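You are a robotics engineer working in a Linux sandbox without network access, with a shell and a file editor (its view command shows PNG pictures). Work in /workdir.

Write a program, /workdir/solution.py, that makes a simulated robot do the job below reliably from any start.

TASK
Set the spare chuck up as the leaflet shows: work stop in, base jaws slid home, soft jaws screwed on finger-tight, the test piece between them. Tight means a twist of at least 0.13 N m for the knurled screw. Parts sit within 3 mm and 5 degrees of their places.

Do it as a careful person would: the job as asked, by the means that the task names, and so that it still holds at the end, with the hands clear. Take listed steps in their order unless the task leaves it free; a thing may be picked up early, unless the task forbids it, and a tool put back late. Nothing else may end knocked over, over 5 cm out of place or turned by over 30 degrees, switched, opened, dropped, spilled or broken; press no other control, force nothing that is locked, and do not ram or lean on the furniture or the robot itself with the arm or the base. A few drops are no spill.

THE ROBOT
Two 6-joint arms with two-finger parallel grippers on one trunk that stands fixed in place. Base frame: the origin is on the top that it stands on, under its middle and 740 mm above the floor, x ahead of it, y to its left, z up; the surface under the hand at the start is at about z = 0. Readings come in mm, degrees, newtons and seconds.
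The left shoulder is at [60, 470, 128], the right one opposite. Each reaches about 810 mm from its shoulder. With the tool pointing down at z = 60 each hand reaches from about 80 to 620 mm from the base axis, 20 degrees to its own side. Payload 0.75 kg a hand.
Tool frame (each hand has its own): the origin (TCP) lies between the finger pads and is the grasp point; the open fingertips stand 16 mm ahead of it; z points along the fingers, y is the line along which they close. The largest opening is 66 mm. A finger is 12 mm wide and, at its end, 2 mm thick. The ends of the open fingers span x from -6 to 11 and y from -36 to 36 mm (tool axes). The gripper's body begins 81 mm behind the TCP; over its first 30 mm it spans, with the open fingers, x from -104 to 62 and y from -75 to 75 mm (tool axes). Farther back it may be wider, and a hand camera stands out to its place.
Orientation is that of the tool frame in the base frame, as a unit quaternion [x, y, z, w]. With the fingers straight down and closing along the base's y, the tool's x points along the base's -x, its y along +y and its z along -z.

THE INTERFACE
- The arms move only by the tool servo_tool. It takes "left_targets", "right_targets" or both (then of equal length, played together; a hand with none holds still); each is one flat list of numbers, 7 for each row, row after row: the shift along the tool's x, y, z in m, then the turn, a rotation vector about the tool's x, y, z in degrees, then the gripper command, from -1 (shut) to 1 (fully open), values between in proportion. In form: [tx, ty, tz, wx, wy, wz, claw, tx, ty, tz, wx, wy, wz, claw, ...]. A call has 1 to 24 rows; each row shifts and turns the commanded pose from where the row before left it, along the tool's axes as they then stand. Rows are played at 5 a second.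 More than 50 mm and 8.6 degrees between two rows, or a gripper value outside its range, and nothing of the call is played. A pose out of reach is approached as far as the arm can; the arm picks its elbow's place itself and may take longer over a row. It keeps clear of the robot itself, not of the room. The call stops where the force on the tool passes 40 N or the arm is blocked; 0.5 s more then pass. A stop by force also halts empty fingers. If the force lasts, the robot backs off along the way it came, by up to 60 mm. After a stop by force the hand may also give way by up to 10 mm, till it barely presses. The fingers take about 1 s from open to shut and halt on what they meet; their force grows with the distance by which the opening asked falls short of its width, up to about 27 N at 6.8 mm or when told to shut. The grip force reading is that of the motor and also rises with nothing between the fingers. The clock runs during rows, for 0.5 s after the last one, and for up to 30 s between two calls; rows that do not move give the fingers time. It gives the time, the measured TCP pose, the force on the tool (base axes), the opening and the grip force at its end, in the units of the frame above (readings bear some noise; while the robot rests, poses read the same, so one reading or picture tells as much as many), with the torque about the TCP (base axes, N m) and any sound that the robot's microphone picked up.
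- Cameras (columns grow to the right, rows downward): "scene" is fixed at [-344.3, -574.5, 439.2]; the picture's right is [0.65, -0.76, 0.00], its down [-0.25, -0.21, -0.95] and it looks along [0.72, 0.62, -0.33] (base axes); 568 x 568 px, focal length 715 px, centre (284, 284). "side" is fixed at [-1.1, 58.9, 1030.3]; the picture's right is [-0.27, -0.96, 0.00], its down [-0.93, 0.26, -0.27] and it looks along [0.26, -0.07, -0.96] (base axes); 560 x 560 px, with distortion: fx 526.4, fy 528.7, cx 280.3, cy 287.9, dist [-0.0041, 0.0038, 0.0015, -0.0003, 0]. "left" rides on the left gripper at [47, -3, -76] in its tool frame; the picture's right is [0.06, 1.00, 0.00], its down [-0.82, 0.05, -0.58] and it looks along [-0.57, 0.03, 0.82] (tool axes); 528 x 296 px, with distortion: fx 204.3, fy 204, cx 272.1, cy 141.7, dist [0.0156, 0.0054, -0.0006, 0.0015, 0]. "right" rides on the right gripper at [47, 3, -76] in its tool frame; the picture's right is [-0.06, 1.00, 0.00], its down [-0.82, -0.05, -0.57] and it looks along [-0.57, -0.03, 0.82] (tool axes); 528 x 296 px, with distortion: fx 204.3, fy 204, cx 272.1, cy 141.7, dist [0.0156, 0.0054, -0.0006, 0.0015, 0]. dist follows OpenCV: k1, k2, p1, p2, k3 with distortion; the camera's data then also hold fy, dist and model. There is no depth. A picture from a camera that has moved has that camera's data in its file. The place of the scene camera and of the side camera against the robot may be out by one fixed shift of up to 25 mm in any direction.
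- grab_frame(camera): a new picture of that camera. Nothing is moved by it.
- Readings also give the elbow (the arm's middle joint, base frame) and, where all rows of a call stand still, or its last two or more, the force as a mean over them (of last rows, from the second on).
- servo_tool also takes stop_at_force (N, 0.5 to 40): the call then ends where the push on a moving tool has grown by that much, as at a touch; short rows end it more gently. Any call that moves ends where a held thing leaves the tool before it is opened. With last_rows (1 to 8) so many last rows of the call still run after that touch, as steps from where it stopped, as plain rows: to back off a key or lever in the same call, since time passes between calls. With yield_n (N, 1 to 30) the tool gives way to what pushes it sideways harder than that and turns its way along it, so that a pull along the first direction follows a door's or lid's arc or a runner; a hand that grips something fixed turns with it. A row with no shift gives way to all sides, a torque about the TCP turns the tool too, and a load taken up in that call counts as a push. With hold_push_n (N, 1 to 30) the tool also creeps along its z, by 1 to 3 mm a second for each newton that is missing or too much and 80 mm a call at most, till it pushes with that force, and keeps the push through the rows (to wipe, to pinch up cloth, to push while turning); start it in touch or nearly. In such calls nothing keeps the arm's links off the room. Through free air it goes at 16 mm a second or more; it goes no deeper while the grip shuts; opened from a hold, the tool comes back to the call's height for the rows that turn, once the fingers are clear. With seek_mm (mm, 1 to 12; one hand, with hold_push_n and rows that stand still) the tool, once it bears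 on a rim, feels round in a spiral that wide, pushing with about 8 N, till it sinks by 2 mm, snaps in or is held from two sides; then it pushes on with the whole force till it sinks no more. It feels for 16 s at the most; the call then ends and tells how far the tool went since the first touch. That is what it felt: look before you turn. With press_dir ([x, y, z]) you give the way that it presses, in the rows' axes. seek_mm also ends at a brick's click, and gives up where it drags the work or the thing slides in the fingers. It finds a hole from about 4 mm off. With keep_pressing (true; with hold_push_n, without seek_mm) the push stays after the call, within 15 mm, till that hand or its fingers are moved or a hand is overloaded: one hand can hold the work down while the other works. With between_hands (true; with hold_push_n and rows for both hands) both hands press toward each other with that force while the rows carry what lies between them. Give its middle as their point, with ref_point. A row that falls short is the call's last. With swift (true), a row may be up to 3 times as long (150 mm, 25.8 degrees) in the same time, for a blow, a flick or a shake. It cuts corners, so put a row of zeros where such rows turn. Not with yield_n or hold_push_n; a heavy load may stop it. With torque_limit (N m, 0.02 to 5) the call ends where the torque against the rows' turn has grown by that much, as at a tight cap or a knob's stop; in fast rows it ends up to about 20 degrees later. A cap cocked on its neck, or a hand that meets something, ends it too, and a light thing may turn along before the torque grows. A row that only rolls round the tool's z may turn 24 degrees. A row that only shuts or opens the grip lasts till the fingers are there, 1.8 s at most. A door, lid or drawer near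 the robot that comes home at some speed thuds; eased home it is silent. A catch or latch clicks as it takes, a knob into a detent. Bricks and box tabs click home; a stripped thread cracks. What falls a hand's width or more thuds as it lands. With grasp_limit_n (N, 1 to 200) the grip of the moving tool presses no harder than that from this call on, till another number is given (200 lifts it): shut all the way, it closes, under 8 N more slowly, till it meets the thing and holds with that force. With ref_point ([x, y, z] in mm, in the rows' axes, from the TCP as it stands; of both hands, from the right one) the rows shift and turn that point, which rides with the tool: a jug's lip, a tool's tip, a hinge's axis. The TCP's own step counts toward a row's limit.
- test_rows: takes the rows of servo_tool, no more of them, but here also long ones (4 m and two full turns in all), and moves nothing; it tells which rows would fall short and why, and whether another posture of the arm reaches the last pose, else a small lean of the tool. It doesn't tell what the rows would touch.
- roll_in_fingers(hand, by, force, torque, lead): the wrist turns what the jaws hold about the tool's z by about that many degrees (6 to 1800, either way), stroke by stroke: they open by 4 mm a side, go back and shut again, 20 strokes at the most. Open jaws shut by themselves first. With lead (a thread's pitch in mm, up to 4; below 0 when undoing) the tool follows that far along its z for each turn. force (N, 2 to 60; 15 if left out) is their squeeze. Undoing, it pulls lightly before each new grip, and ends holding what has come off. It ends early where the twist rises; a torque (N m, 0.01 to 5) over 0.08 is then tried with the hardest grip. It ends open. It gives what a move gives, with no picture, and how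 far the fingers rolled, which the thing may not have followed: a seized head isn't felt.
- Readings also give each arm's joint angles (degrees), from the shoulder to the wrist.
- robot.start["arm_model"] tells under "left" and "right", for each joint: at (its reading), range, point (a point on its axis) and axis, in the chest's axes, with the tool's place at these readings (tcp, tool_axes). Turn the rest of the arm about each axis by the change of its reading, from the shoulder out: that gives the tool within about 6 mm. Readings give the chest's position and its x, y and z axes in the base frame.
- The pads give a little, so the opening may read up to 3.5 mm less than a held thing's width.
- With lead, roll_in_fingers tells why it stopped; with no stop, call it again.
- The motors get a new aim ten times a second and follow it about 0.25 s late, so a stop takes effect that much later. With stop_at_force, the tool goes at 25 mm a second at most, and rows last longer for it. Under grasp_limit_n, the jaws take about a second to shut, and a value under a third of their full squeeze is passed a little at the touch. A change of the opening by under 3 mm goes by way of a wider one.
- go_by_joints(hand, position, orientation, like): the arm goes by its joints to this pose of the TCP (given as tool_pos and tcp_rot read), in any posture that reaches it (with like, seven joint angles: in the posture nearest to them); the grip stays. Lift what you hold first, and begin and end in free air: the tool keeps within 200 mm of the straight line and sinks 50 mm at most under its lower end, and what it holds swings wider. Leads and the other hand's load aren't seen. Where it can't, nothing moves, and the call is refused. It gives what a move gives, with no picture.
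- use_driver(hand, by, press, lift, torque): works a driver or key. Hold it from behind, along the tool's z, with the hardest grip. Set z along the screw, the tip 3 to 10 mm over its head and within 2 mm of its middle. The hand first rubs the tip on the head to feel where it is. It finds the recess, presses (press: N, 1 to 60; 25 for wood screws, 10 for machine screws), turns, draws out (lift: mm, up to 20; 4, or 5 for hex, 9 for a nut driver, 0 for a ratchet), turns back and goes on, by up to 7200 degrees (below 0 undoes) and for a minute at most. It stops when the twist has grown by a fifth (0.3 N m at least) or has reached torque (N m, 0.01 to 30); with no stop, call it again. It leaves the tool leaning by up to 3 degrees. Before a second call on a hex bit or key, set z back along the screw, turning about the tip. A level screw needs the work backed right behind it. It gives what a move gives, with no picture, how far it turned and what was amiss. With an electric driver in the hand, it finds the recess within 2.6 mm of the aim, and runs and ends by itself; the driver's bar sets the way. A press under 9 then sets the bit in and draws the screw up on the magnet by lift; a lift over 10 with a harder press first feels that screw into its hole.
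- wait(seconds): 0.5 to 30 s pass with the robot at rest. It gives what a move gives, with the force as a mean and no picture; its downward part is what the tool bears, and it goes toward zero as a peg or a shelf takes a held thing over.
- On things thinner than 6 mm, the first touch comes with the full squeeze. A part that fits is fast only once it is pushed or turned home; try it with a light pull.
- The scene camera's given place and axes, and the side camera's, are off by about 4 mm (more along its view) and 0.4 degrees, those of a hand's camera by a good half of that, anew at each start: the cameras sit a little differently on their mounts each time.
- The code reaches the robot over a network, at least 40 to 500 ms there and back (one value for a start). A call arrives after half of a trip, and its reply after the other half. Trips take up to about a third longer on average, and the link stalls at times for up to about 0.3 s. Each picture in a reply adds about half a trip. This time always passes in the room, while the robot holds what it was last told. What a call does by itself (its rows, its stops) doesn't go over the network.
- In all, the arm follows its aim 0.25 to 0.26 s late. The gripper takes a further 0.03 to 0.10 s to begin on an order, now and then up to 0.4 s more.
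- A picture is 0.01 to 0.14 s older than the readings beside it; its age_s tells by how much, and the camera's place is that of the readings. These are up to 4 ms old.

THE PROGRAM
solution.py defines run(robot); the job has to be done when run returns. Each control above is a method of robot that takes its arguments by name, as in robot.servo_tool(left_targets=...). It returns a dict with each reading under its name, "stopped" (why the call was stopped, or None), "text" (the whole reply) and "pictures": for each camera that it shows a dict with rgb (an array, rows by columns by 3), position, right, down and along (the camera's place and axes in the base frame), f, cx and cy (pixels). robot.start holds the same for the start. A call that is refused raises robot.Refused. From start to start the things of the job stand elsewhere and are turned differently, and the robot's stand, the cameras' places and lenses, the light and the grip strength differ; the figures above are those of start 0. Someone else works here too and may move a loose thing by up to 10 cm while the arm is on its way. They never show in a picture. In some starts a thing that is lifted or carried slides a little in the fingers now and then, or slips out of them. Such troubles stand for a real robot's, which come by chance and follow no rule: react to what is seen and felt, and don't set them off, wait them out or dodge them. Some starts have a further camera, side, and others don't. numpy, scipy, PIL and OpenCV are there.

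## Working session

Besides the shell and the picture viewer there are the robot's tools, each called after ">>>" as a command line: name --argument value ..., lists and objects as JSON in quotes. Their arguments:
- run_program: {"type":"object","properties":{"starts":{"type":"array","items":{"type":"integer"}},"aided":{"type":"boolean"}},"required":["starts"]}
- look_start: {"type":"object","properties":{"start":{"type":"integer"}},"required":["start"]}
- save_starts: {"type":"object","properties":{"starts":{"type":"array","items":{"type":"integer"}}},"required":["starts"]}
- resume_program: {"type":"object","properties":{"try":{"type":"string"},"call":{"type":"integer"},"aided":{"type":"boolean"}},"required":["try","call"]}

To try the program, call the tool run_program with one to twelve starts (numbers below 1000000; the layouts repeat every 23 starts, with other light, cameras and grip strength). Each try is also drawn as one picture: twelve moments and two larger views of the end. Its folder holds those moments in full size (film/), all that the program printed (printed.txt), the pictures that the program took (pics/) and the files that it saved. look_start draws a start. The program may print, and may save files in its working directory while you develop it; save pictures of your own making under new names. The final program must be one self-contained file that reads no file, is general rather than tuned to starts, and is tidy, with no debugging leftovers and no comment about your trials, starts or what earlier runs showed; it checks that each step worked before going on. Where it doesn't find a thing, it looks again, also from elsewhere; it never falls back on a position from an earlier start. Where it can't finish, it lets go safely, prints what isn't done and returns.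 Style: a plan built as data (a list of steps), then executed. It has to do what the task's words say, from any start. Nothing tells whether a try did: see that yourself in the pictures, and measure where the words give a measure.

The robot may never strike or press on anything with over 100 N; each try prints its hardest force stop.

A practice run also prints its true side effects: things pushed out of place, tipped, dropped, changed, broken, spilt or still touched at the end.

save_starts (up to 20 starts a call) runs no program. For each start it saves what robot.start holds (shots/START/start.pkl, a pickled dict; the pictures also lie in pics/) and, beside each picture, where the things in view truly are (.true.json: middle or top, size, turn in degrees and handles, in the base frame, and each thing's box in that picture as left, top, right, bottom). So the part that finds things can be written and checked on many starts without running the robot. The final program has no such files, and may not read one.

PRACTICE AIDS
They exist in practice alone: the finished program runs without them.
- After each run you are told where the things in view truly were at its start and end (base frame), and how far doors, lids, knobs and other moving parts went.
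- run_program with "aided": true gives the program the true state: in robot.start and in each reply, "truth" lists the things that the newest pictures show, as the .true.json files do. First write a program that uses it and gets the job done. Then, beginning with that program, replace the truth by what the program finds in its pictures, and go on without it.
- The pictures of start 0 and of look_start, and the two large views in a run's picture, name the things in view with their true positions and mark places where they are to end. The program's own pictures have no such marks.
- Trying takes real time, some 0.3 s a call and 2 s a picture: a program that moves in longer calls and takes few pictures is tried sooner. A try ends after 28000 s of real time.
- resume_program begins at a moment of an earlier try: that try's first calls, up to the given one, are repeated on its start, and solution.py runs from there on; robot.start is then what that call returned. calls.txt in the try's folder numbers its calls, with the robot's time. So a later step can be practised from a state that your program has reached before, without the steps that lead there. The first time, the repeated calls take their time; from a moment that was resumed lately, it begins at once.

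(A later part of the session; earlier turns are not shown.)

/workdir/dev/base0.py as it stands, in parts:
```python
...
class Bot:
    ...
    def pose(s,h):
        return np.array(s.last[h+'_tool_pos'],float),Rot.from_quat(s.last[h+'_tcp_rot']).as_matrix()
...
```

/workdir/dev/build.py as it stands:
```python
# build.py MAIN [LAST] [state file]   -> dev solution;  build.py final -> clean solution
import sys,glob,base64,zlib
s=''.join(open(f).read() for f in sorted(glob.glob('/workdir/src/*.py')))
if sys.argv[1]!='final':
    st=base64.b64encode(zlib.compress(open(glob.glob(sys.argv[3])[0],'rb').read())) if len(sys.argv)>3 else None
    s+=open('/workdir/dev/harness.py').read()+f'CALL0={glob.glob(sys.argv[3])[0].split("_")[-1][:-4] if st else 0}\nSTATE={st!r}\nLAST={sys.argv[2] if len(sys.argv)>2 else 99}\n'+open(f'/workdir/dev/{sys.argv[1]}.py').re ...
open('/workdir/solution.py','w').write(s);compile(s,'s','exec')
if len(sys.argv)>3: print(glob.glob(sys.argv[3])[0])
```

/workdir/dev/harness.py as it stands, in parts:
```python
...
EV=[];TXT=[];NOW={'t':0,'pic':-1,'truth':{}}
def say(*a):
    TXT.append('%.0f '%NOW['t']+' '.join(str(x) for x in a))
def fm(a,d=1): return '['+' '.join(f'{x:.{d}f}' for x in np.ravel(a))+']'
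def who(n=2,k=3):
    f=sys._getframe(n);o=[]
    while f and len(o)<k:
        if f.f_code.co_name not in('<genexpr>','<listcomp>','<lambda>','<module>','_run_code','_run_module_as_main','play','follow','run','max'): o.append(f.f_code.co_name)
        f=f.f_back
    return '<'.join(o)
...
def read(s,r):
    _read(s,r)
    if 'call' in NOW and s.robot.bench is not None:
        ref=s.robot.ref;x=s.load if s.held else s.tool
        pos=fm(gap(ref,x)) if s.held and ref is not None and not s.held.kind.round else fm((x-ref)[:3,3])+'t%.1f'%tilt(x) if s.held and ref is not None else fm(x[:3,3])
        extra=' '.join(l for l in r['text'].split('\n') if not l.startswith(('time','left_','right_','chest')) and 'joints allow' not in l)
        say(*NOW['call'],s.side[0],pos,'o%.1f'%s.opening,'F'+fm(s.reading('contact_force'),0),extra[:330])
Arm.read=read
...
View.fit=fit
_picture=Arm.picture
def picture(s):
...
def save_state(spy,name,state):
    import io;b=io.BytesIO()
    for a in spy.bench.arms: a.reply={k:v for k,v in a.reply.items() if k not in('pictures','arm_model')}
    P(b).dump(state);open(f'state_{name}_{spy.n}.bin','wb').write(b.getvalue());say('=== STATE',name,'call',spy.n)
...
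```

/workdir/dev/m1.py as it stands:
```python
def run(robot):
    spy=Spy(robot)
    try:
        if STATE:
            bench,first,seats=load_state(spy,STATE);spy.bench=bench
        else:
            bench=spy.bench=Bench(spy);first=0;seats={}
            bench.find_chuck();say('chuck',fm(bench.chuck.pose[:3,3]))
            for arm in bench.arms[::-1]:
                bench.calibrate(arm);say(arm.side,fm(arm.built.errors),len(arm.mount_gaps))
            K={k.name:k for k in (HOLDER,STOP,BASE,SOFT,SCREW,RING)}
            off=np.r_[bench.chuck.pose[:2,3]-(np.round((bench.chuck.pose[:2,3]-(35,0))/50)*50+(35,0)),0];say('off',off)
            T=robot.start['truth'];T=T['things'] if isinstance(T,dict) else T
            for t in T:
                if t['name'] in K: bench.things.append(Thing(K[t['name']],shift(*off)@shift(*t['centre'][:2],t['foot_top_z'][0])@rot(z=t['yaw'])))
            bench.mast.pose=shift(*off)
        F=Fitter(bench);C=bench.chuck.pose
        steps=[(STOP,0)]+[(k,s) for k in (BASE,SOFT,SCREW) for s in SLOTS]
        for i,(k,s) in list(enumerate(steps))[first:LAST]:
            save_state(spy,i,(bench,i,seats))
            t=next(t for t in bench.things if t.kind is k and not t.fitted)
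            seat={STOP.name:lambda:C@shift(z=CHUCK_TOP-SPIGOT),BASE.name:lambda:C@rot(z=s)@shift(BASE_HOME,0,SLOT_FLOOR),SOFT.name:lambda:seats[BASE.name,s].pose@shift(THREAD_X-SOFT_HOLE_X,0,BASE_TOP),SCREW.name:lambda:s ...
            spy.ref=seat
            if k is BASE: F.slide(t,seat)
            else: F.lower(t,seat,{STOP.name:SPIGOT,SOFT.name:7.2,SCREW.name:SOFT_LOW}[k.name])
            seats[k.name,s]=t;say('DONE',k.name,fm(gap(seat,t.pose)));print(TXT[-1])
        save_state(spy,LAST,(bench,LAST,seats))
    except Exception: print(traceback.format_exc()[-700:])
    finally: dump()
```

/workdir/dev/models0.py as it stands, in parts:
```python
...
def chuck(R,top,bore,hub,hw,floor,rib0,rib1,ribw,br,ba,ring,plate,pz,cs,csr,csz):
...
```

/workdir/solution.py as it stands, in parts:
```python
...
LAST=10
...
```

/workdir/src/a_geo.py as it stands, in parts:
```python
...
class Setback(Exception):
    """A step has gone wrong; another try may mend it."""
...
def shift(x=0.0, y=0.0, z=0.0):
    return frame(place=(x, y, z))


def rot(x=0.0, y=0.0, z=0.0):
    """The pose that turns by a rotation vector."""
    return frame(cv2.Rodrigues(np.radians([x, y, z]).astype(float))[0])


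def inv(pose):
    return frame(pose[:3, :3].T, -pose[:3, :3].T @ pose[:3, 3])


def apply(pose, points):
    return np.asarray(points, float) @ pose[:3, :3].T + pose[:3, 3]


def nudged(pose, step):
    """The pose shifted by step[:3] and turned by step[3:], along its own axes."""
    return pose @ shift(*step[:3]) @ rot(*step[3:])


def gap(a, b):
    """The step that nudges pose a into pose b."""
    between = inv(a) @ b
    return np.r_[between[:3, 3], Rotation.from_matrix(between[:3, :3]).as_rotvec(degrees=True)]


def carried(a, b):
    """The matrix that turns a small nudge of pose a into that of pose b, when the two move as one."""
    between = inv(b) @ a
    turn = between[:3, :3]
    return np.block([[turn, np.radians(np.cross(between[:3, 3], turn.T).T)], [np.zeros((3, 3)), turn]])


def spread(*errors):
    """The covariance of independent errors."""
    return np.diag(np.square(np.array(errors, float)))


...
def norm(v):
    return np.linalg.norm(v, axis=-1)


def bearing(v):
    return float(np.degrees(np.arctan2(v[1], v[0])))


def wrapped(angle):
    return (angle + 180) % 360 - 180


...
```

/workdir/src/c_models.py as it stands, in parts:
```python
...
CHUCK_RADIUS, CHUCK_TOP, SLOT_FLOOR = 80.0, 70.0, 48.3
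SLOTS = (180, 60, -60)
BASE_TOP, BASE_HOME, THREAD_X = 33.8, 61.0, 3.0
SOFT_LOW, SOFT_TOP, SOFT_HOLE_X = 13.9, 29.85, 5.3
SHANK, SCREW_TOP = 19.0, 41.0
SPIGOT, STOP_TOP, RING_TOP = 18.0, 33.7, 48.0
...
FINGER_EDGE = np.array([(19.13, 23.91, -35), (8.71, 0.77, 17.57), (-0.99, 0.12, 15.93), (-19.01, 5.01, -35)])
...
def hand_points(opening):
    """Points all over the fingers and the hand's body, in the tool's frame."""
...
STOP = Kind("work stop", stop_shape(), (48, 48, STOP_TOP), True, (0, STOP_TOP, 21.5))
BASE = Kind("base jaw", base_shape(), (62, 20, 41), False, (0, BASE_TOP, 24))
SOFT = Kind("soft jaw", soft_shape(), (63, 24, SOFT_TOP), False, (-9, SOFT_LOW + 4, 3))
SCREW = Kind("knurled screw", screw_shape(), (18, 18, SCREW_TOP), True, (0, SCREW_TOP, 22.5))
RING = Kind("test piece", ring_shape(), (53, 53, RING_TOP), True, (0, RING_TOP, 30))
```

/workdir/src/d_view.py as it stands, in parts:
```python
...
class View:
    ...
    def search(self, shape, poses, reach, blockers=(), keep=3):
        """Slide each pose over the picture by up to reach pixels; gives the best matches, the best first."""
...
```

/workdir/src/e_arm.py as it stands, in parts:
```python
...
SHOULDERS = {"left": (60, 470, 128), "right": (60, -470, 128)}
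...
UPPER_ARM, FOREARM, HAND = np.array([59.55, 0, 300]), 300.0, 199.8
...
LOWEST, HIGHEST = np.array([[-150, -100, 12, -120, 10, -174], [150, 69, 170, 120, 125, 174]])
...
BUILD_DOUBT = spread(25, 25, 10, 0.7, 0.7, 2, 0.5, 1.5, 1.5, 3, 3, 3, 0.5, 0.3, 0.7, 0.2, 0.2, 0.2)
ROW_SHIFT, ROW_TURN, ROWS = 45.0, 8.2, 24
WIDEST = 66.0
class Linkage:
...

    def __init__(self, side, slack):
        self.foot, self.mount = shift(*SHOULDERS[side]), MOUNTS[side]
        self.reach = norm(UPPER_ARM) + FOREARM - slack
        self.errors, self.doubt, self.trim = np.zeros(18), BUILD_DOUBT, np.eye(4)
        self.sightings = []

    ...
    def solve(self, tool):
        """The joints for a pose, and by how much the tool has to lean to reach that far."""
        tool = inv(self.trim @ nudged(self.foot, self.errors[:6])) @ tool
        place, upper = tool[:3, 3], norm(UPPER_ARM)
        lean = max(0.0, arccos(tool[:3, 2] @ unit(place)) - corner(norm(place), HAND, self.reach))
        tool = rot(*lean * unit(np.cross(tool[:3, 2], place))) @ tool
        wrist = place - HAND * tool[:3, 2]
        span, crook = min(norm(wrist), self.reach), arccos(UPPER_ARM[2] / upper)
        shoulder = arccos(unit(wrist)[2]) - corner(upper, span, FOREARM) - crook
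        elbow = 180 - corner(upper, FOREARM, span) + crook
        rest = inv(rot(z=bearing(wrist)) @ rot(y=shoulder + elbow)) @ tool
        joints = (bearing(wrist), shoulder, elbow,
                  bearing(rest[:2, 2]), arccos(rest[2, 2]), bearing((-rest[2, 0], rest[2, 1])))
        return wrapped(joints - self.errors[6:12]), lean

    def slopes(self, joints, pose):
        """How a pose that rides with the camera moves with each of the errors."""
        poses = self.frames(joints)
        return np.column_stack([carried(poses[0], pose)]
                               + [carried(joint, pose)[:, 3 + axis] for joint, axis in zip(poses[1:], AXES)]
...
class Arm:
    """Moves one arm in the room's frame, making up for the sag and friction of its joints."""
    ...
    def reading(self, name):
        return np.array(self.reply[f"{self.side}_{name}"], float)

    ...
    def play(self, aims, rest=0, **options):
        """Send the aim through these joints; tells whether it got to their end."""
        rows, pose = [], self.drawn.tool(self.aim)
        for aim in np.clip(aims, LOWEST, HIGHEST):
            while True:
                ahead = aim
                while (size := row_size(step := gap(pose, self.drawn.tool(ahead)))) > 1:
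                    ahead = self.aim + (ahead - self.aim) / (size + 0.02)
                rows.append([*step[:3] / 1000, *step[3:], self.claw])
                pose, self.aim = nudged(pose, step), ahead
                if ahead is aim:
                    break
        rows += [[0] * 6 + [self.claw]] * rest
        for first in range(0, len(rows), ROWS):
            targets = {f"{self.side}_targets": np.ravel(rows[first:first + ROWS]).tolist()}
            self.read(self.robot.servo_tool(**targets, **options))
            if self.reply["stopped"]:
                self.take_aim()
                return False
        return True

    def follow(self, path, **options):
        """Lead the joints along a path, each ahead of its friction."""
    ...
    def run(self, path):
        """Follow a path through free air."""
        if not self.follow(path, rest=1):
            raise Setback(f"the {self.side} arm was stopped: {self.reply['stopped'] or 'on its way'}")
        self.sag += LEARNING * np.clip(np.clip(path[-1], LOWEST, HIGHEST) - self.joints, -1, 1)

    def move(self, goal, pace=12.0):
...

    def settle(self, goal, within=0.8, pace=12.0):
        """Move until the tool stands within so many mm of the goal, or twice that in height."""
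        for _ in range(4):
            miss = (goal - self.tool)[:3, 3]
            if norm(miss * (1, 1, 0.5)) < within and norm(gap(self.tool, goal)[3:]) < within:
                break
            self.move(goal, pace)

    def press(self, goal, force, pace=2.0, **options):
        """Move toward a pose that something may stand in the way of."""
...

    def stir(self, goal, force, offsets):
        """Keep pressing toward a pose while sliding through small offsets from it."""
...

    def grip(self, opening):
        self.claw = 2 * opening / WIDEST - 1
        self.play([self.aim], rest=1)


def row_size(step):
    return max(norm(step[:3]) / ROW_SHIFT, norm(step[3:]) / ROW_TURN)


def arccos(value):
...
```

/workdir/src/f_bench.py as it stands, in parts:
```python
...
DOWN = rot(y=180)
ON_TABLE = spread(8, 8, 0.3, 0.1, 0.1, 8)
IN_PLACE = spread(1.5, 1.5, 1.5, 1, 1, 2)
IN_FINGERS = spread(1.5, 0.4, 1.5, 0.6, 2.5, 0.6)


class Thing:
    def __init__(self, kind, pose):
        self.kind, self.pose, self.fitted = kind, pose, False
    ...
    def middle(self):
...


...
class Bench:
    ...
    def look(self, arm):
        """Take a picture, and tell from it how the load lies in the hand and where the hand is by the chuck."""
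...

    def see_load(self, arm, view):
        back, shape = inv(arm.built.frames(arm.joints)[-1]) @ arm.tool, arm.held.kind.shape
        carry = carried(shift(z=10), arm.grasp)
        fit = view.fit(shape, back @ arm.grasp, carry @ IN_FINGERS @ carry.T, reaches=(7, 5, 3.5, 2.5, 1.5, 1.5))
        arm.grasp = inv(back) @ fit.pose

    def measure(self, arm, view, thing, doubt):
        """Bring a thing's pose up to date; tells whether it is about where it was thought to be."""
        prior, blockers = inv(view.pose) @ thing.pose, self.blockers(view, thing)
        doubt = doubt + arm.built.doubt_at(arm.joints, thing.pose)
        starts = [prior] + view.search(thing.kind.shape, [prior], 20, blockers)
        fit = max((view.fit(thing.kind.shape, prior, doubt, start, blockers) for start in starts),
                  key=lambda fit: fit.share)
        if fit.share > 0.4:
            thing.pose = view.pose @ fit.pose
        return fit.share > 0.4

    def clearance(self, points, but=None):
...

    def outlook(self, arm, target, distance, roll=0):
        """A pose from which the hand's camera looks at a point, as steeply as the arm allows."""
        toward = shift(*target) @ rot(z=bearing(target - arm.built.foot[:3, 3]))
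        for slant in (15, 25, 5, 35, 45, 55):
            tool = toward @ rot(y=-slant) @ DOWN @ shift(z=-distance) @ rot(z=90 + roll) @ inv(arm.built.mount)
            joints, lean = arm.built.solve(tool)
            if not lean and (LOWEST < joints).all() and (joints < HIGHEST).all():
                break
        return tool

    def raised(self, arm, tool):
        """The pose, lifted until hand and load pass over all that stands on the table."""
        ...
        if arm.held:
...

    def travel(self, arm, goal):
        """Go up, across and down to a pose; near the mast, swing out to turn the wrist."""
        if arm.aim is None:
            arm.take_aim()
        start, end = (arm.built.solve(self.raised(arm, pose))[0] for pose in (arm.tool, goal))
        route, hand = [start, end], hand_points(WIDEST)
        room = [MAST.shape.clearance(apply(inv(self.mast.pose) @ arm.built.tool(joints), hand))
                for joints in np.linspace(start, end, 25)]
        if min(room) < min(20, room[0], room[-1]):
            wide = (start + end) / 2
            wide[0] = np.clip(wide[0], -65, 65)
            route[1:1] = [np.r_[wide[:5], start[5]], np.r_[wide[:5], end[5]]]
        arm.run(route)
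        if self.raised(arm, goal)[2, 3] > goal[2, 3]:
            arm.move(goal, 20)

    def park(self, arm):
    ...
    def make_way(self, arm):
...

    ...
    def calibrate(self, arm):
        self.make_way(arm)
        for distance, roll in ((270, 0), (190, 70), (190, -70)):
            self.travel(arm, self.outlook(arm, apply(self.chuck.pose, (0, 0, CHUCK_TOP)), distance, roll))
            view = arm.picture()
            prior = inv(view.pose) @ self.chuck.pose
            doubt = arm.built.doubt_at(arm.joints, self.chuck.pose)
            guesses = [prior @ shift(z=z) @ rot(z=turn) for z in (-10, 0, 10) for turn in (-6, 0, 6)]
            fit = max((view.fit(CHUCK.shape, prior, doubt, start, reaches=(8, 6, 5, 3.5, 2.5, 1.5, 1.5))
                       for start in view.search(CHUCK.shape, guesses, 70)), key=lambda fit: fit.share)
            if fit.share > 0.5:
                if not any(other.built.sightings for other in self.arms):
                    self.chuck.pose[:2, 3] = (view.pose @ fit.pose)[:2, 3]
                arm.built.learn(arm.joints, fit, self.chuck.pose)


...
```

```bash
cd /workdir && python3 - <<'E'
p='/workdir/src/e_arm.py';s=open(p).read()
s=s.replace("rows.append([*step[:3] / 1000, *step[3:], self.claw])","rows.append(np.round([*step[:3] / 1000, *step[3:], self.claw], 8))")
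s=s.replace('''    def grip(self, opening):
        self.claw = 2 * opening / WIDEST - 1
        self.play([self.aim], rest=1)
''','''    def roll(self, angle, pace=ROW_ROLL, **options):
        """Turn the last joint alone, pace degrees in each row."""
        turns = np.linspace(0, angle, int(abs(angle) / pace) + 2)[1:]
        return self.play(self.aim + turns[:, None] * np.eye(6)[5], **options)

    def part_fingers(self, opening):
        """Ask for an opening from the next move on."""
        self.claw = 2 * opening / WIDEST - 1

    def grip(self, opening):
        self.part_fingers(opening)
        self.play([self.aim])
''')
s=s.replace("ROW_SHIFT, ROW_TURN, ROWS = 45.0, 8.2, 24","ROW_SHIFT, ROW_TURN, ROW_ROLL, ROWS = 45.0, 8.2, 23.0, 24")
s=s.replace('''def row_size(step):
''','''def row_size(step):
    if norm(step[:5]) < 1e-8:
        return abs(step[5]) / ROW_ROLL
''')
s=s.replace('''        return wrapped(joints - self.errors[6:12]), lean
''','''        return wrapped(joints - self.errors[6:12])

    def slack(self, tool):
        """How much farther the wrist could be stretched out from this pose."""
        return self.reach - norm(apply(inv(self.trim @ nudged(self.foot, self.errors[:6])) @ tool, (0, 0, -HAND)))
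''').replace('"""The joints for a pose, and by how much the tool has to lean to reach that far."""','"""The joints for a pose; where it is too far off, the tool leans to get there."""')
s=s.replace('''        rows, pose = [], self.drawn.tool(self.aim)
''','''        rows, pose = [], self.drawn.tool(self.aim)
''').replace("def __init__(self, side, slack):","def __init__(self, side, reserve):").replace("FOREARM - slack","FOREARM - reserve")
import re
s=re.sub(r"(solve\(.*\))\[0\]",r"\1",s)
s=s.replace('''    def settle(self, goal, within=0.8, pace=12.0):
        """Move until the tool stands within so many mm of the goal, or twice that in height."""
        for _ in range(4):
            miss = (goal - self.tool)[:3, 3]
            if norm(miss * (1, 1, 0.5)) < within and norm(gap(self.tool, goal)[3:]) < within:
''','''    def settle(self, goal, across, upright, pace=7.0):
        """Move until the tool stands within so many mm of the goal, across and in height."""
        for _ in range(4):
            miss = (goal - self.tool)[:3, 3]
            if norm(miss[:2]) < across and abs(miss[2]) < upright and norm(gap(self.tool, goal)[3:]) < 1:
''')
open(p,'w').write(s)

p='/workdir/src/f_bench.py';s=open(p).read()
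s=s.replace("self.raised(arm, pose))[0]","self.raised(arm, pose))")
s=s.replace('''            joints, lean = arm.built.solve(tool)
            if not lean and''','''            joints = arm.built.solve(tool)
            if arm.built.slack(tool) > 5 and''')
a=s.index("    def see_load");b=s.index("    def measure")
s=s[:a]+'''    def see_load(self, arm, view):
        back, shape = inv(view.pose) @ arm.tool, arm.held.kind.shape
        prior, carry = back @ arm.grasp, carried(PADS, arm.grasp)
        fit = view.fit(shape, prior, carry @ IN_FINGERS @ carry.T, reaches=(7, 5, 3.5, 2.5, 1.5, 1.5))
        if fit.share < 0.66:
            guesses = [back @ PADS @ shift(z=slip) @ rot(y=swing) @ inv(PADS) @ arm.grasp
                       for slip in (-4, 0, 4, 8) for swing in range(-32, 33, 4)]
            fit = max([fit] + [view.fit(shape, prior, carry @ SLID_IN_FINGERS @ carry.T, start, reaches=WIDE_REACHES)
                               for start in view.search(shape, guesses, 22, keep=6)], key=lambda fit: fit.share)
        if fit.share < 0.42:
            raise Setback(f"the {arm.held.kind.name} can't be made out in the hand")
        arm.grasp = inv(back) @ fit.pose

'''+s[b:]
s=s.replace('''IN_PLACE = spread(1.5, 1.5, 1.5, 1, 1, 2)
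''','''IN_PLACE = spread(2, 2, 0.5, 0.3, 0.3, 2)
''').replace('''IN_FINGERS = spread(1.5, 0.4, 1.5, 0.6, 2.5, 0.6)
''','''IN_FINGERS = spread(1.5, 0.4, 1.5, 0.6, 2.5, 0.6)
SLID_IN_FINGERS = spread(8, 0.5, 8, 0.8, 20, 0.8)
PADS = shift(3, 0, 10)
WIDE_REACHES = (8, 6, 5, 3.5, 2.5, 1.5, 1.5)
''').replace("reaches=(8, 6, 5, 3.5, 2.5, 1.5, 1.5))","reaches=WIDE_REACHES)")
s=s.replace('''        arm.run(route)
        if self.raised(arm, goal)[2, 3] > goal[2, 3]:
            arm.move(goal, 20)
''','''        over = self.raised(arm, goal)[2, 3] - goal[2, 3]
        arm.run(route + [arm.built.solve(shift(z=z) @ goal) for z in np.arange(0, over, 15)[::-1]])
''')
open(p,'w').write(s)

p='/workdir/src/c_models.py';s=open(p).read()
s=s.replace("33.8, 61.0, 3.0","33.8, 60.0, 3.0").replace("SHANK, SCREW_TOP = 19.0, 41.0","SHANK, SCREW_TOP, LEAD = 19.0, 41.0, 1.5")
open(p,'w').write(s)

p='/workdir/dev/harness.py';s=open(p).read()
s=s.replace("_picture=Arm.picture",'''_run=Arm.run
def _run2(s,path):
    q0=s.joints.copy();_run(s,path);EV.append(('move',s.side,q0,np.array(path),s.aim.copy(),s.joints.copy(),s.held.kind.name if s.held else None))
Arm.run=_run2
_picture=Arm.picture''').replace("'play','follow'","'_run2','play','follow'").replace("""'F'+fm(s.reading('contact_force'),0),""","""'F'+fm(s.reading('contact_force'),0),'T%.2f q%.0f'%(s.reading('ft_torque')[2],s.joints[5]) if 'tighten' in who(2,4) else '',""")
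open(p,'w').write(s)
E
cat > src/h_job.py <<'E'


# ---------------------------------------------------------------- handling

PITCHES = (0, 10, -10, 20, -20, 30, -30, 40, 48)
SEARCH = [(0, 0), (0, 0)] + [apply(rot(z=137.5 * k), (0.4 * np.sqrt(k), 0, 0))[:2] for k in range(1, 9)]
CIRCLE = np.array([apply(rot(z=angle), (1, 0, 0)) for angle in range(0, 405, 45)])
TIP = 17.0
OVER_PARTS = 57.0


def grasp_of(kind, turn, pitch):
    """The pose of a part in the tool's frame when the fingers, so turned and pitched, hold it."""
    x, top, low = kind.hold
    tool = shift(x, 0, (top + low) / 2) @ rot(z=turn) @ rot(y=-pitch) @ DOWN @ shift(-2.5, 0, (top - low) / 2 - TIP)
    return inv(shift(z=low - apply(tool, FINGER_EDGE[1:3])[:, 2].min()) @ tool)


def open_for(kind):
    return min(kind.size[1] + 18, WIDEST)


class Fitter:
    """Picks parts up and puts them into the chuck."""

    def __init__(self, bench):
        self.bench = bench

    def strain(self, arm, tools, opening, thing):
        """How awkward the worst of these poses is; infinite where the arm can't take one or would hit something."""
        spots = [other.middle[:2] for other in self.bench.things] + [foot[:2] for foot in SHOULDERS.values()]
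        border, worst = ConvexHull(spots).equations, 0.0
        for tool in tools:
            joints, slack = arm.built.solve(tool), arm.built.slack(tool)
            leeway = np.minimum(joints - LOWEST, HIGHEST - joints).min()
            if slack < 0 or leeway < 2:
                return np.inf
            points = apply(tool, hand_points(opening))
            room = self.bench.clearance(points, thing)
            if room < 0.5 or points[:, 2].min() < 1:
                return np.inf
            overhang = (points[:, :2] @ border[:, :2].T + border[:, 2]).max()
            worst = max(worst, max(0, 24 - slack) ** 2 / 8 + 2 * max(0, 10 - leeway)
                        + max(0, overhang - 60) + 10 * max(0, 2 - room))
        return worst

    def plan_grasp(self, thing, way):
        """The easiest arm, grasp and, for a round part, its turn at both ends, to bring it through the poses."""
        kind, options = thing.kind, []
        spins = [rot(z=spin) for spin in (range(0, 360, 15) if kind.round else [0])]
        for pitch in PITCHES:
            if options and min(option[0] for option in options) <= abs(pitch):
                break
            for arm in self.bench.arms:
                for turn in [0] if kind.round else [0, 180]:
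                    grasp = grasp_of(kind, turn, pitch)
                    ends = [[self.strain(arm, [pose @ spin @ inv(grasp) for pose in poses], opening, thing)
                             for spin in spins]
                            for poses, opening in (([thing.pose], open_for(kind)), (way, kind.size[1] + 8))]
                    options.append((abs(pitch) * (1 if pitch > 0 else 1.5) + np.min(ends, 1).sum(), arm, grasp,
                                    *(spins[best] for best in np.argmin(ends, 1))))
        cost, *choice = min(options, key=lambda option: option[0])
        if cost == np.inf:
            raise Setback(f"no hand can bring the {kind.name} to its place")
        return choice

    def pick(self, thing, way):
        """Take a part so that it can be brought through the poses; gives the arm and the turn to give them."""
        bench, kind = self.bench, thing.kind
        arm, grasp, spin, end_spin = self.plan_grasp(thing, way)
        thing.pose = thing.pose @ spin
        bench.make_way(arm)
        arm.part_fingers(open_for(kind))
        over = shift(z=OVER_PARTS - thing.pose[2, 3] - kind.hold[2])
        bench.travel(arm, over @ thing.pose @ inv(grasp))
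        for _ in range(3):
            expected = thing.pose
            if not bench.measure(arm, bench.look(arm), thing, ON_TABLE):
                raise Setback(f"the {kind.name} isn't where it was")
            arm.settle(over @ thing.pose @ inv(grasp), 3, 6)
            if norm(gap(expected, thing.pose)[:3]) < 6:
                break
        arm.settle(thing.pose @ inv(grasp), 1.5, 1.5)
        arm.grip(0)
        if not -4.5 < arm.opening - kind.size[1] < 2:
            raise Setback(f"the fingers didn't shut on the {kind.name}")
        slip = gap(np.eye(4), inv(arm.tool) @ thing.pose @ inv(grasp)) * (1, 0, 1, 0, 1, 0)
        arm.held, arm.grasp = thing, nudged(np.eye(4), slip) @ grasp
        arm.move(shift(z=28) @ arm.tool, 7)
        return arm, end_spin

    def lower(self, thing, seat, depth):
        """Put a part down into a seat whose rim it meets so many mm higher."""
        arm, spin = self.pick(thing, [shift(z=depth + 4) @ seat, seat])
        seat = seat @ spin

        def at(height, offset=(0, 0)):
            return shift(*offset, height) @ seat @ inv(arm.grasp)

        def height():
            return (arm.load - seat)[2, 3]

        self.bench.travel(arm, at(depth + 16))
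        for offset in SEARCH:
            self.bench.look(arm)
            arm.settle(at(depth + 4, offset), 1.2, 3, 4)
            arm.press(at(depth - 5.5, offset), (0, 0, -1))
            for size in (0.7, 1.4):
                if height() > depth - 3.5:
                    arm.stir(at(depth - 5.5, offset), (0, 0, -1), size * CIRCLE)
            if height() < depth - 2.2:
                arm.press(at(0), (0, 0, -5), 3)
                if height() > 1.2:
                    arm.stir(at(0), (0, 0, -5), 0.7 * CIRCLE)
                if height() < 2:
                    return self.let_go(arm, seat)
            arm.move(at(depth + 7))
        raise Setback(f"the {thing.kind.name} doesn't go into its place")

    def slide(self, thing, home):
        """Feed a base jaw into its slot, nose up onto the slot's floor, then level it and push it home."""
        half = BASE.size[0] / 2
        mouth = home @ shift(CHUCK_RADIUS - BASE_HOME)
        inward, down = -mouth[:3, 0], -mouth[:3, 2]

        def jaw(out, aside=0.0, up=0.3, rise=0.0):
            return mouth @ shift(out, aside, up) @ rot(y=rise) @ shift(half)

        def at(*place):
            return jaw(*place) @ inv(arm.grasp)

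        def nose():
            return apply(inv(mouth) @ arm.load, (-half, 0, 0))

        arm, _ = self.pick(thing, [jaw(4, 0, 6, 5), home])
        self.bench.travel(arm, at(-20, 0, 45))
        self.bench.look(arm)
        arm.settle(at(4, 0, 32, 5), 2, 5)
        for _, aside in SEARCH:
            arm.settle(at(3, aside, 6, 5), 1.2, 2.5)
            arm.press(at(-0.8, aside, 6, 5), 2 * inward)
            arm.press(at(-1.2, aside, -1.5, 5), 2 * inward + 2 * down, 1.5)
            arm.press(at(-3.5, aside, -1, 5), inward + down)
            for size in (0.8, 1.6):
                if nose()[0] > -2.5:
                    arm.stir(at(-3, aside, -1, 5), inward + down, size * CIRCLE[:, 1:2] * mouth[:3, 1])
            self.bench.look(arm)
            if nose()[0] < -2 and abs(nose()[2]) < 2:
                arm.press(at(-5), 2 * inward, 3)
                arm.press(at(-9), 2 * inward)
                if nose()[0] < -7.5:
                    arm.press(at(BASE_HOME - CHUCK_RADIUS - half), 6 * inward, 4, stop_at_force=20)
                    return self.let_go(arm, home)
            arm.press(at(4, 0, nose()[2]), -2 * inward)
            self.bench.look(arm)
        raise Setback("the base jaw doesn't go into its slot")

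    def let_go(self, arm, seat):
        """Ease off, open, draw the hand up and see that the part sits in its seat."""
        thing = arm.held
        arm.follow([arm.joints])
        thing.pose, arm.held = seat, None
        arm.grip(thing.kind.size[1] + 8)
        arm.move(shift(z=thing.kind.size[2] - thing.kind.hold[2] + 10) @ arm.tool, 7)
        arm.grip(WIDEST)
        thing.fitted = True
        self.bench.measure(arm, self.bench.look(arm), thing, IN_PLACE)

    def tighten(self, screw, home):
        bench, step_top = self.bench, home[2, 3] + SHANK + SOFT_TOP - SOFT_LOW

        def over(arm, height, wrist):
            tool = shift(*apply(screw.pose, (0, 0, SCREW_TOP - 4))[:2], step_top + height + TIP) @ DOWN
            return tool @ rot(z=wrist - arm.built.solve(tool)[5])

        arm = max(bench.arms, key=lambda arm: arm.built.slack(over(arm, 0, 0)))
        bench.make_way(arm)
        arm.part_fingers(25)
        bench.travel(arm, over(arm, 20, -165))
        for _ in range(9):
            bench.measure(arm, bench.look(arm), screw, spread(1.5, 1.5, 1.5, 1, 1, 1))
            left = (screw.pose - home)[2, 3]
            arm.settle(over(arm, 0, -165), 1, 1.2)
            arm.grip(0)
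            arm.press(arm.tool, (0, 0, -2))
            quick = np.clip((left - 0.8) / LEAD * 360, 0, 330)
            say('left', left)
            if not (arm.roll(quick, torque_limit=0.2) and arm.roll(330 - quick, 8, torque_limit=0.2)):
                break
            arm.grip(25)
            arm.move(shift(z=8) @ arm.tool)
            arm.roll(-330)
        for _ in range(4):
            arm.roll(4, 2, rest=3)
        arm.grip(25)
        arm.move(shift(z=20) @ arm.tool)
        bench.measure(arm, bench.look(arm), screw, spread(1.5, 1.5, 1.5, 1, 1, 1))
E
python3 - <<'E'
p='/workdir/dev/m1.py';s=open(p).read()
a=s.index("        steps=");b=s.index("        save_state(spy,LAST")
s=s[:a]+'''        steps=[(STOP,0)]+[(k,s) for k in (BASE,SOFT,SCREW,None) for s in SLOTS]+[(RING,0)]
        def lev(p,z): return shift(*apply(p,(0,0,z[1]))[:2],z[0])@rot(z=bearing(p[:,0]))
        Z=SLOT_FLOOR+BASE_TOP
        for i,(k,s) in list(enumerate(steps))[first:LAST]:
            save_state(spy,i,(bench,i,seats))
            if k is None:
                t=seats[SCREW.name,s];seat=lev(t.pose,(Z+SOFT_LOW-SHANK,0));F.tighten(t,seat);say('TIGHT',fm(gap(seat,t.pose)));print(TXT[-1]);continue
            t=next(t for t in bench.things if t.kind is k and not t.fitted)
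            seat={RING.name:lambda:C@shift(z=CHUCK_TOP-SPIGOT+STOP_TOP),STOP.name:lambda:C@shift(z=CHUCK_TOP-SPIGOT),BASE.name:lambda:C@rot(z=s)@shift(BASE_HOME,0,SLOT_FLOOR),SOFT.name:lambda:lev(seats[BASE.name,s].pose,(Z,BASE_TOP))@shift(THREAD_X-SOFT_HOLE_X),SCREW.name:lambda:lev(seats[SOFT.name,s].pose,(Z,SOFT_LOW))@shift(SOFT_HOLE_X)}[k.name]()
            spy.ref=seat
            if k is BASE: F.slide(t,seat)
            else: F.lower(t,seat,{STOP.name:SPIGOT,SOFT.name:7.2,SCREW.name:SOFT_LOW,RING.name:26}[k.name])
            seats[k.name,s]=t;say('DONE',k.name,fm(gap(seat,t.pose)));print(TXT[-1])
'''+s[b:]
s='''_pg=Fitter.plan_grasp
def pg(s,thing,way):
    t=time.process_time();c=_pg(s,thing,way);a=c[0];T=way[0]@c[3]@inv(c[1])
    say('PLAN',thing.kind.name,a.side,'pitch %.0f'%np.degrees(np.arcsin(-inv(c[1])[2,0])),'slack %.0f'%a.built.slack(T),fm(a.built.solve(T),0),'cpu %.1f'%(time.process_time()-t));return c
Fitter.plan_grasp=pg
'''+s
open(p,'w').write(s)
E
python3 dev/build.py m1 99
```

```text
(no output)
```

>>> run_program --starts '[0,5,17,20]' --aided true

```text
start 0: the program ran to its end; ended at 903 s after 476 calls; force stops 0; side effects: none; picture: runs/014_start0/film.png
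truly, at the start (base frame, mm): work stop middle [418.0, 185.0, 17.0], turned -116.0 degrees; base jaw middle [218.0, 205.0, 21.0], turned -159.0 degrees; soft jaw middle [186.0, -137.0, 15.0], turned -27.0 degrees; base jaw middle [217.0, 273.0, 21.0], turned 140.0 degrees; soft jaw middle [282.0, -127.0, 15.0], turned -6.0 degrees; base jaw middle [330.0, 320.0, 21.0], turned 170.0 degrees; soft jaw middle [252.0, -280.0, 15.0], turned -1.0 degrees; test piece middle [361.0, 384.0, 24.0], turned -95.0 degrees; knurled screw middle [377.0, -195.0, 25.0], turned -93.0 degrees; knurled screw middle [374.0, -245.0, 25.0], turned -93.0 degrees; knurled screw middle [372.0, -294.0, 25.0], turned -93.0 degrees; screw holder middle [374.0, -245.0, 12.0], turned -93.0 degrees; parts bin middle [535.0, -440.0, 63.0], turned -90.0 degrees; leaflet middle [570.0, 34.0, 133.0], turned -90.0 degrees
truly, at the end (base frame, mm): work stop middle [285.0, 50.0, 69.0], turned 41.0 degrees; base jaw middle [223.0, 50.0, 69.0], turned -180.0 degrees; soft jaw middle [226.0, 50.0, 97.0], turned 179.0 degrees; base jaw middle [316.0, 104.0, 69.0], turned 60.0 degrees; soft jaw middle [316.0, 102.0, 97.0], turned 60.0 degrees; base jaw middle [316.0, -4.0, 69.0], turned -60.0 degrees; soft jaw middle [315.0, -2.0, 97.0], turned -61.0 degrees; test piece middle [286.0, 51.0, 110.0], turned 45.0 degrees; knurled screw middle [220.0, 50.0, 97.0], turned 122.0 degrees; knurled screw middle [318.0, 106.0, 97.0], turned -167.0 degrees; knurled screw middle [318.0, -7.0, 97.0], turned -167.0 degrees; screw holder middle [374.0, -245.0, 12.0], turned -93.0 degrees; leaflet middle [570.0, 34.0, 133.0], turned -90.0 degrees; parts bin middle [535.0, -440.0, 63.0], turned -90.0 degrees
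65 DONE work stop [-0.2 0.3 0.5 -0.1 -0.0 -0.0]
102 DONE base jaw [-0.1 -0.5 0.3 -0.0 0.1 -0.0]
138 DONE base jaw [0.3 0.4 0.6 0.1 -0.1 -0.2]
173 DONE base jaw [-0.2 -0.0 0.5 -0.0 -0.1 -0.1]
206 DONE soft jaw [0.0 -0.1 -0.4 -0.1 -0.1 -0.5]
236 DONE soft jaw [0.8 0.2 -0.2 -0.1 -0.2 0.1]
266 DONE soft jaw [0.5 -0.7 -0.8 -0.0 -0.0 0.1]
294 DONE knurled screw [0.5 0.2 0.5 0.1 -0.1 30.0]
328 DONE knurled screw [1.6 -0.8 0.8 0.0 0.0 -0.0]
359 DONE knurled screw [0.3 0.0 0.3 0.0 0.0 0.0]
516 TIGHT [0.5 -0.8 0.1 -0.7 -0.4 0.0]
725 TIGHT [-1.6 0.2 0.3 0.5 -0.4 0.0]
867 TIGHT [0.7 0.3 0.5 -0.3 -0.1 0.0]
903 DONE test piece [0.4 1.3 1.4 0.2 0.1 0.0]

start 5: the program ran to its end; ended at 747 s after 414 calls; force stops 0; side effects: none; picture: runs/014_start5/film.png
truly, at the start (base frame, mm): work stop middle [364.0, 206.0, 17.0], turned 93.0 degrees; base jaw middle [189.0, 169.0, 21.0], turned 25.0 degrees; soft jaw middle [149.0, -159.0, 15.0], turned -3.0 degrees; base jaw middle [290.0, 200.0, 21.0], turned -161.0 degrees; soft jaw middle [165.0, -219.0, 15.0], turned -11.0 degrees; base jaw middle [296.0, 322.0, 21.0], turned 52.0 degrees; soft jaw middle [313.0, -321.0, 15.0], turned -147.0 degrees; test piece middle [386.0, 317.0, 24.0], turned -80.0 degrees; knurled screw middle [329.0, -150.0, 25.0], turned -67.0 degrees; knurled screw middle [349.0, -196.0, 25.0], turned -67.0 degrees; knurled screw middle [369.0, -242.0, 25.0], turned -67.0 degrees; parts bin middle [485.0, -490.0, 63.0], turned -90.0 degrees; leaflet middle [519.0, 12.0, 133.0], turned -90.0 degrees; screw holder middle [349.0, -196.0, 12.0], turned -67.0 degrees
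truly, at the end (base frame, mm): work stop middle [235.0, 0.0, 69.0], turned 0.0 degrees; base jaw middle [174.0, 0.0, 69.0], turned 180.0 degrees; soft jaw middle [177.0, 0.0, 97.0], turned 180.0 degrees; base jaw middle [266.0, 53.0, 69.0], turned 60.0 degrees; soft jaw middle [265.0, 51.0, 97.0], turned 60.0 degrees; base jaw middle [266.0, -54.0, 69.0], turned -61.0 degrees; soft jaw middle [265.0, -52.0, 97.0], turned -61.0 degrees; test piece middle [235.0, 0.0, 110.0], turned 74.0 degrees; knurled screw middle [171.0, 0.0, 97.0], turned -29.0 degrees; knurled screw middle [267.0, 55.0, 97.0], turned -151.0 degrees; knurled screw middle [268.0, -57.0, 97.0], turned -119.0 degrees; screw holder middle [348.0, -197.0, 12.0], turned -67.0 degrees; leaflet middle [519.0, 12.0, 133.0], turned -90.0 degrees; parts bin middle [485.0, -490.0, 63.0], turned -90.0 degrees
60 DONE work stop [-0.7 0.1 0.4 -0.0 -0.1 -0.0]
102 DONE base jaw [0.4 -0.3 0.7 0.1 -0.0 0.1]
147 DONE base jaw [-0.1 0.1 0.3 -0.1 -0.1 0.0]
183 DONE base jaw [-0.4 0.2 0.7 0.1 0.0 0.2]
214 DONE soft jaw [-0.1 0.6 -0.4 -0.0 0.0 0.3]
243 DONE soft jaw [0.1 0.3 -0.4 0.0 -0.0 -0.6]
269 DONE soft jaw [0.5 -0.2 -0.5 0.1 0.1 -0.2]
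302 DONE knurled screw [0.1 0.2 0.2 -0.2 -0.1 -0.0]
334 DONE knurled screw [0.4 -0.3 0.1 0.0 -0.1 0.0]
365 DONE knurled screw [0.4 -0.2 -0.1 0.1 0.0 0.0]
466 TIGHT [-0.0 -0.2 0.2 -0.0 -0.1 -0.0]
594 TIGHT [-0.4 0.2 0.2 0.6 -0.1 0.0]
697 TIGHT [0.9 -0.1 0.4 -0.2 0.5 -0.0]
746 DONE test piece [-0.4 -0.6 1.1 -0.1 -0.1 0.0]

start 17: the program ran to its end; ended at 168 s after 86 calls; force stops 0; side effects: none; picture: runs/014_start17/film.png
truly, at the start (base frame, mm): work stop middle [472.0, 256.0, 17.0], turned 170.0 degrees; base jaw middle [215.0, 279.0, 21.0], turned 153.0 degrees; soft jaw middle [285.0, -86.0, 15.0], turned 75.0 degrees; base jaw middle [334.0, 285.0, 21.0], turned -150.0 degrees; soft jaw middle [347.0, -133.0, 15.0], turned -60.0 degrees; base jaw middle [329.0, 352.0, 21.0], turned -24.0 degrees; soft jaw middle [230.0, -181.0, 15.0], turned 11.0 degrees; test piece middle [493.0, 441.0, 24.0], turned -114.0 degrees; knurled screw middle [418.0, -83.0, 25.0], turned -68.0 degrees; knurled screw middle [437.0, -129.0, 25.0], turned -68.0 degrees; knurled screw middle [456.0, -175.0, 25.0], turned -68.0 degrees; screw holder middle [437.0, -129.0, 12.0], turned -68.0 degrees; leaflet middle [619.0, 100.0, 133.0], turned -90.0 degrees; parts bin middle [585.0, -390.0, 63.0], turned -90.0 degrees
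truly, at the end (base frame, mm): work stop middle [335.0, 100.0, 69.0], turned -7.0 degrees; base jaw middle [275.0, 100.0, 69.0], turned -180.0 degrees; soft jaw middle [285.0, -86.0, 15.0], turned 75.0 degrees; base jaw middle [365.0, 152.0, 69.0], turned 60.0 degrees; soft jaw middle [347.0, -133.0, 15.0], turned -60.0 degrees; base jaw middle [304.0, 334.0, 21.0], turned -32.0 degrees; soft jaw middle [230.0, -181.0, 15.0], turned 11.0 degrees; test piece middle [493.0, 441.0, 24.0], turned -114.0 degrees; knurled screw middle [418.0, -83.0, 25.0], turned -68.0 degrees; knurled screw middle [437.0, -129.0, 25.0], turned -68.0 degrees; knurled screw middle [456.0, -175.0, 25.0], turned -68.0 degrees; leaflet middle [619.0, 100.0, 133.0], turned -90.0 degrees; screw holder middle [437.0, -129.0, 12.0], turned -68.0 degrees; parts bin middle [585.0, -390.0, 63.0], turned -90.0 degrees
73 DONE work stop [0.1 0.0 0.4 0.0 -0.2 -0.0]
113 DONE base jaw [-0.5 -0.3 0.8 -0.1 -0.0 -0.1]
152 DONE base jaw [-0.2 0.2 0.4 -0.1 -0.1 0.1]
, 45))
    ~~~~~~~~~~~~~~~~~^^^^^^^^^^^^^^^^^^^^^
  File "solution.py", line 819, in travel
    arm.run(route + [arm.built.solve(shift(z=z) @ goal) for z in np.arange(0, over, 15)[::-1]])
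    ~~~~~~~^^^^^^^^^^^^^^^^^^^^^^^^^^^^^^^^^^^^^^^^^^^^^^^^^^^^^^^^^^^^^^^^^^^^^^^^^^^^^^^^^^^^
  File "solution.py", line 1115, in _run2
    q0=s.joints.copy();_run(s,path);EV.append(('move',s.side,q0,np.array(path),s.aim.copy(),s.joints.copy(),s.held.kind.name if s.held else None))
                       ~~~~^^^^^^^^
  File "solution.py", line 657, in run
    raise Setback(f"the {self.side} arm was stopped: {self.reply['stopped'] or 'on its way'}")
<run_path>.Setback: the left arm was stopped: on its way

start 20: the program ran to its end; ended at 677 s after 409 calls; force stops 0; side effects: none; picture: runs/014_start20/film.png
truly, at the start (base frame, mm): work stop middle [277.0, 158.0, 17.0], turned -88.0 degrees; base jaw middle [96.0, 179.0, 21.0], turned -167.0 degrees; soft jaw middle [177.0, -161.0, 15.0], turned 2.0 degrees; base jaw middle [177.0, 178.0, 21.0], turned 37.0 degrees; soft jaw middle [78.0, -227.0, 15.0], turned -17.0 degrees; base jaw middle [224.0, 332.0, 21.0], turned -178.0 degrees; soft jaw middle [58.0, -290.0, 15.0], turned -155.0 degrees; test piece middle [350.0, 320.0, 24.0], turned -67.0 degrees; knurled screw middle [287.0, -237.0, 25.0], turned -82.0 degrees; knurled screw middle [294.0, -287.0, 25.0], turned -82.0 degrees; knurled screw middle [301.0, -336.0, 25.0], turned -82.0 degrees; g clamp middle [495.0, 440.0, 13.0], turned -80.0 degrees; screw holder middle [294.0, -287.0, 12.0], turned -82.0 degrees; parts bin middle [435.0, -490.0, 63.0], turned -90.0 degrees; leaflet middle [433.0, 44.0, 133.0], turned -93.0 degrees
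truly, at the end (base frame, mm): work stop middle [185.0, 1.0, 69.0], turned 3.0 degrees; base jaw middle [117.0, 0.0, 69.0], turned 180.0 degrees; soft jaw middle [120.0, 0.0, 97.0], turned 179.0 degrees; base jaw middle [217.0, 56.0, 69.0], turned 60.0 degrees; soft jaw middle [215.0, 53.0, 97.0], turned 60.0 degrees; base jaw middle [216.0, -54.0, 69.0], turned -60.0 degrees; soft jaw middle [215.0, -52.0, 97.0], turned -60.0 degrees; test piece middle [185.0, -1.0, 110.0], turned 90.0 degrees; knurled screw middle [114.0, 0.0, 97.0], turned 13.0 degrees; knurled screw middle [218.0, 58.0, 97.0], turned -105.0 degrees; knurled screw middle [218.0, -56.0, 97.0], turned -117.0 degrees; screw holder middle [294.0, -287.0, 12.0], turned -82.0 degrees; leaflet middle [433.0, 44.0, 133.0], turned -93.0 degrees; parts bin middle [435.0, -490.0, 63.0], turned -90.0 degrees
61 DONE work stop [-0.9 0.6 0.6 -0.0 -0.1 -0.0]
96 DONE base jaw [0.1 0.3 0.2 0.0 0.0 0.1]
132 DONE base jaw [0.2 0.1 0.5 -0.1 -0.1 0.1]
179 DONE base jaw [-0.1 -0.5 0.5 0.1 0.0 -0.2]
209 DONE soft jaw [-0.0 0.2 -0.6 0.0 -0.0 0.2]
236 DONE soft jaw [0.1 -0.3 -0.8 0.0 -0.3 0.0]
262 DONE soft jaw [-0.3 0.8 -1.0 0.0 0.2 0.2]
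293 DONE knurled screw [0.7 -0.8 0.8 -0.1 -0.2 30.0]
327 DONE knurled screw [0.2 -0.0 0.6 -0.1 -0.1 -150.0]
364 DONE knurled screw [1.6 0.2 0.6 -0.0 0.0 -0.0]
450 TIGHT [6.0 -2.8 1.2 -0.1 -0.1 -0.0]
537 TIGHT [-1.5 0.6 1.3 0.3 0.1 -0.0]
630 TIGHT [-0.9 -0.9 1.2 -0.5 -0.5 0.0]
677 DONE test piece [-0.9 -0.8 1.2 0.2 0.3 0.0]
```

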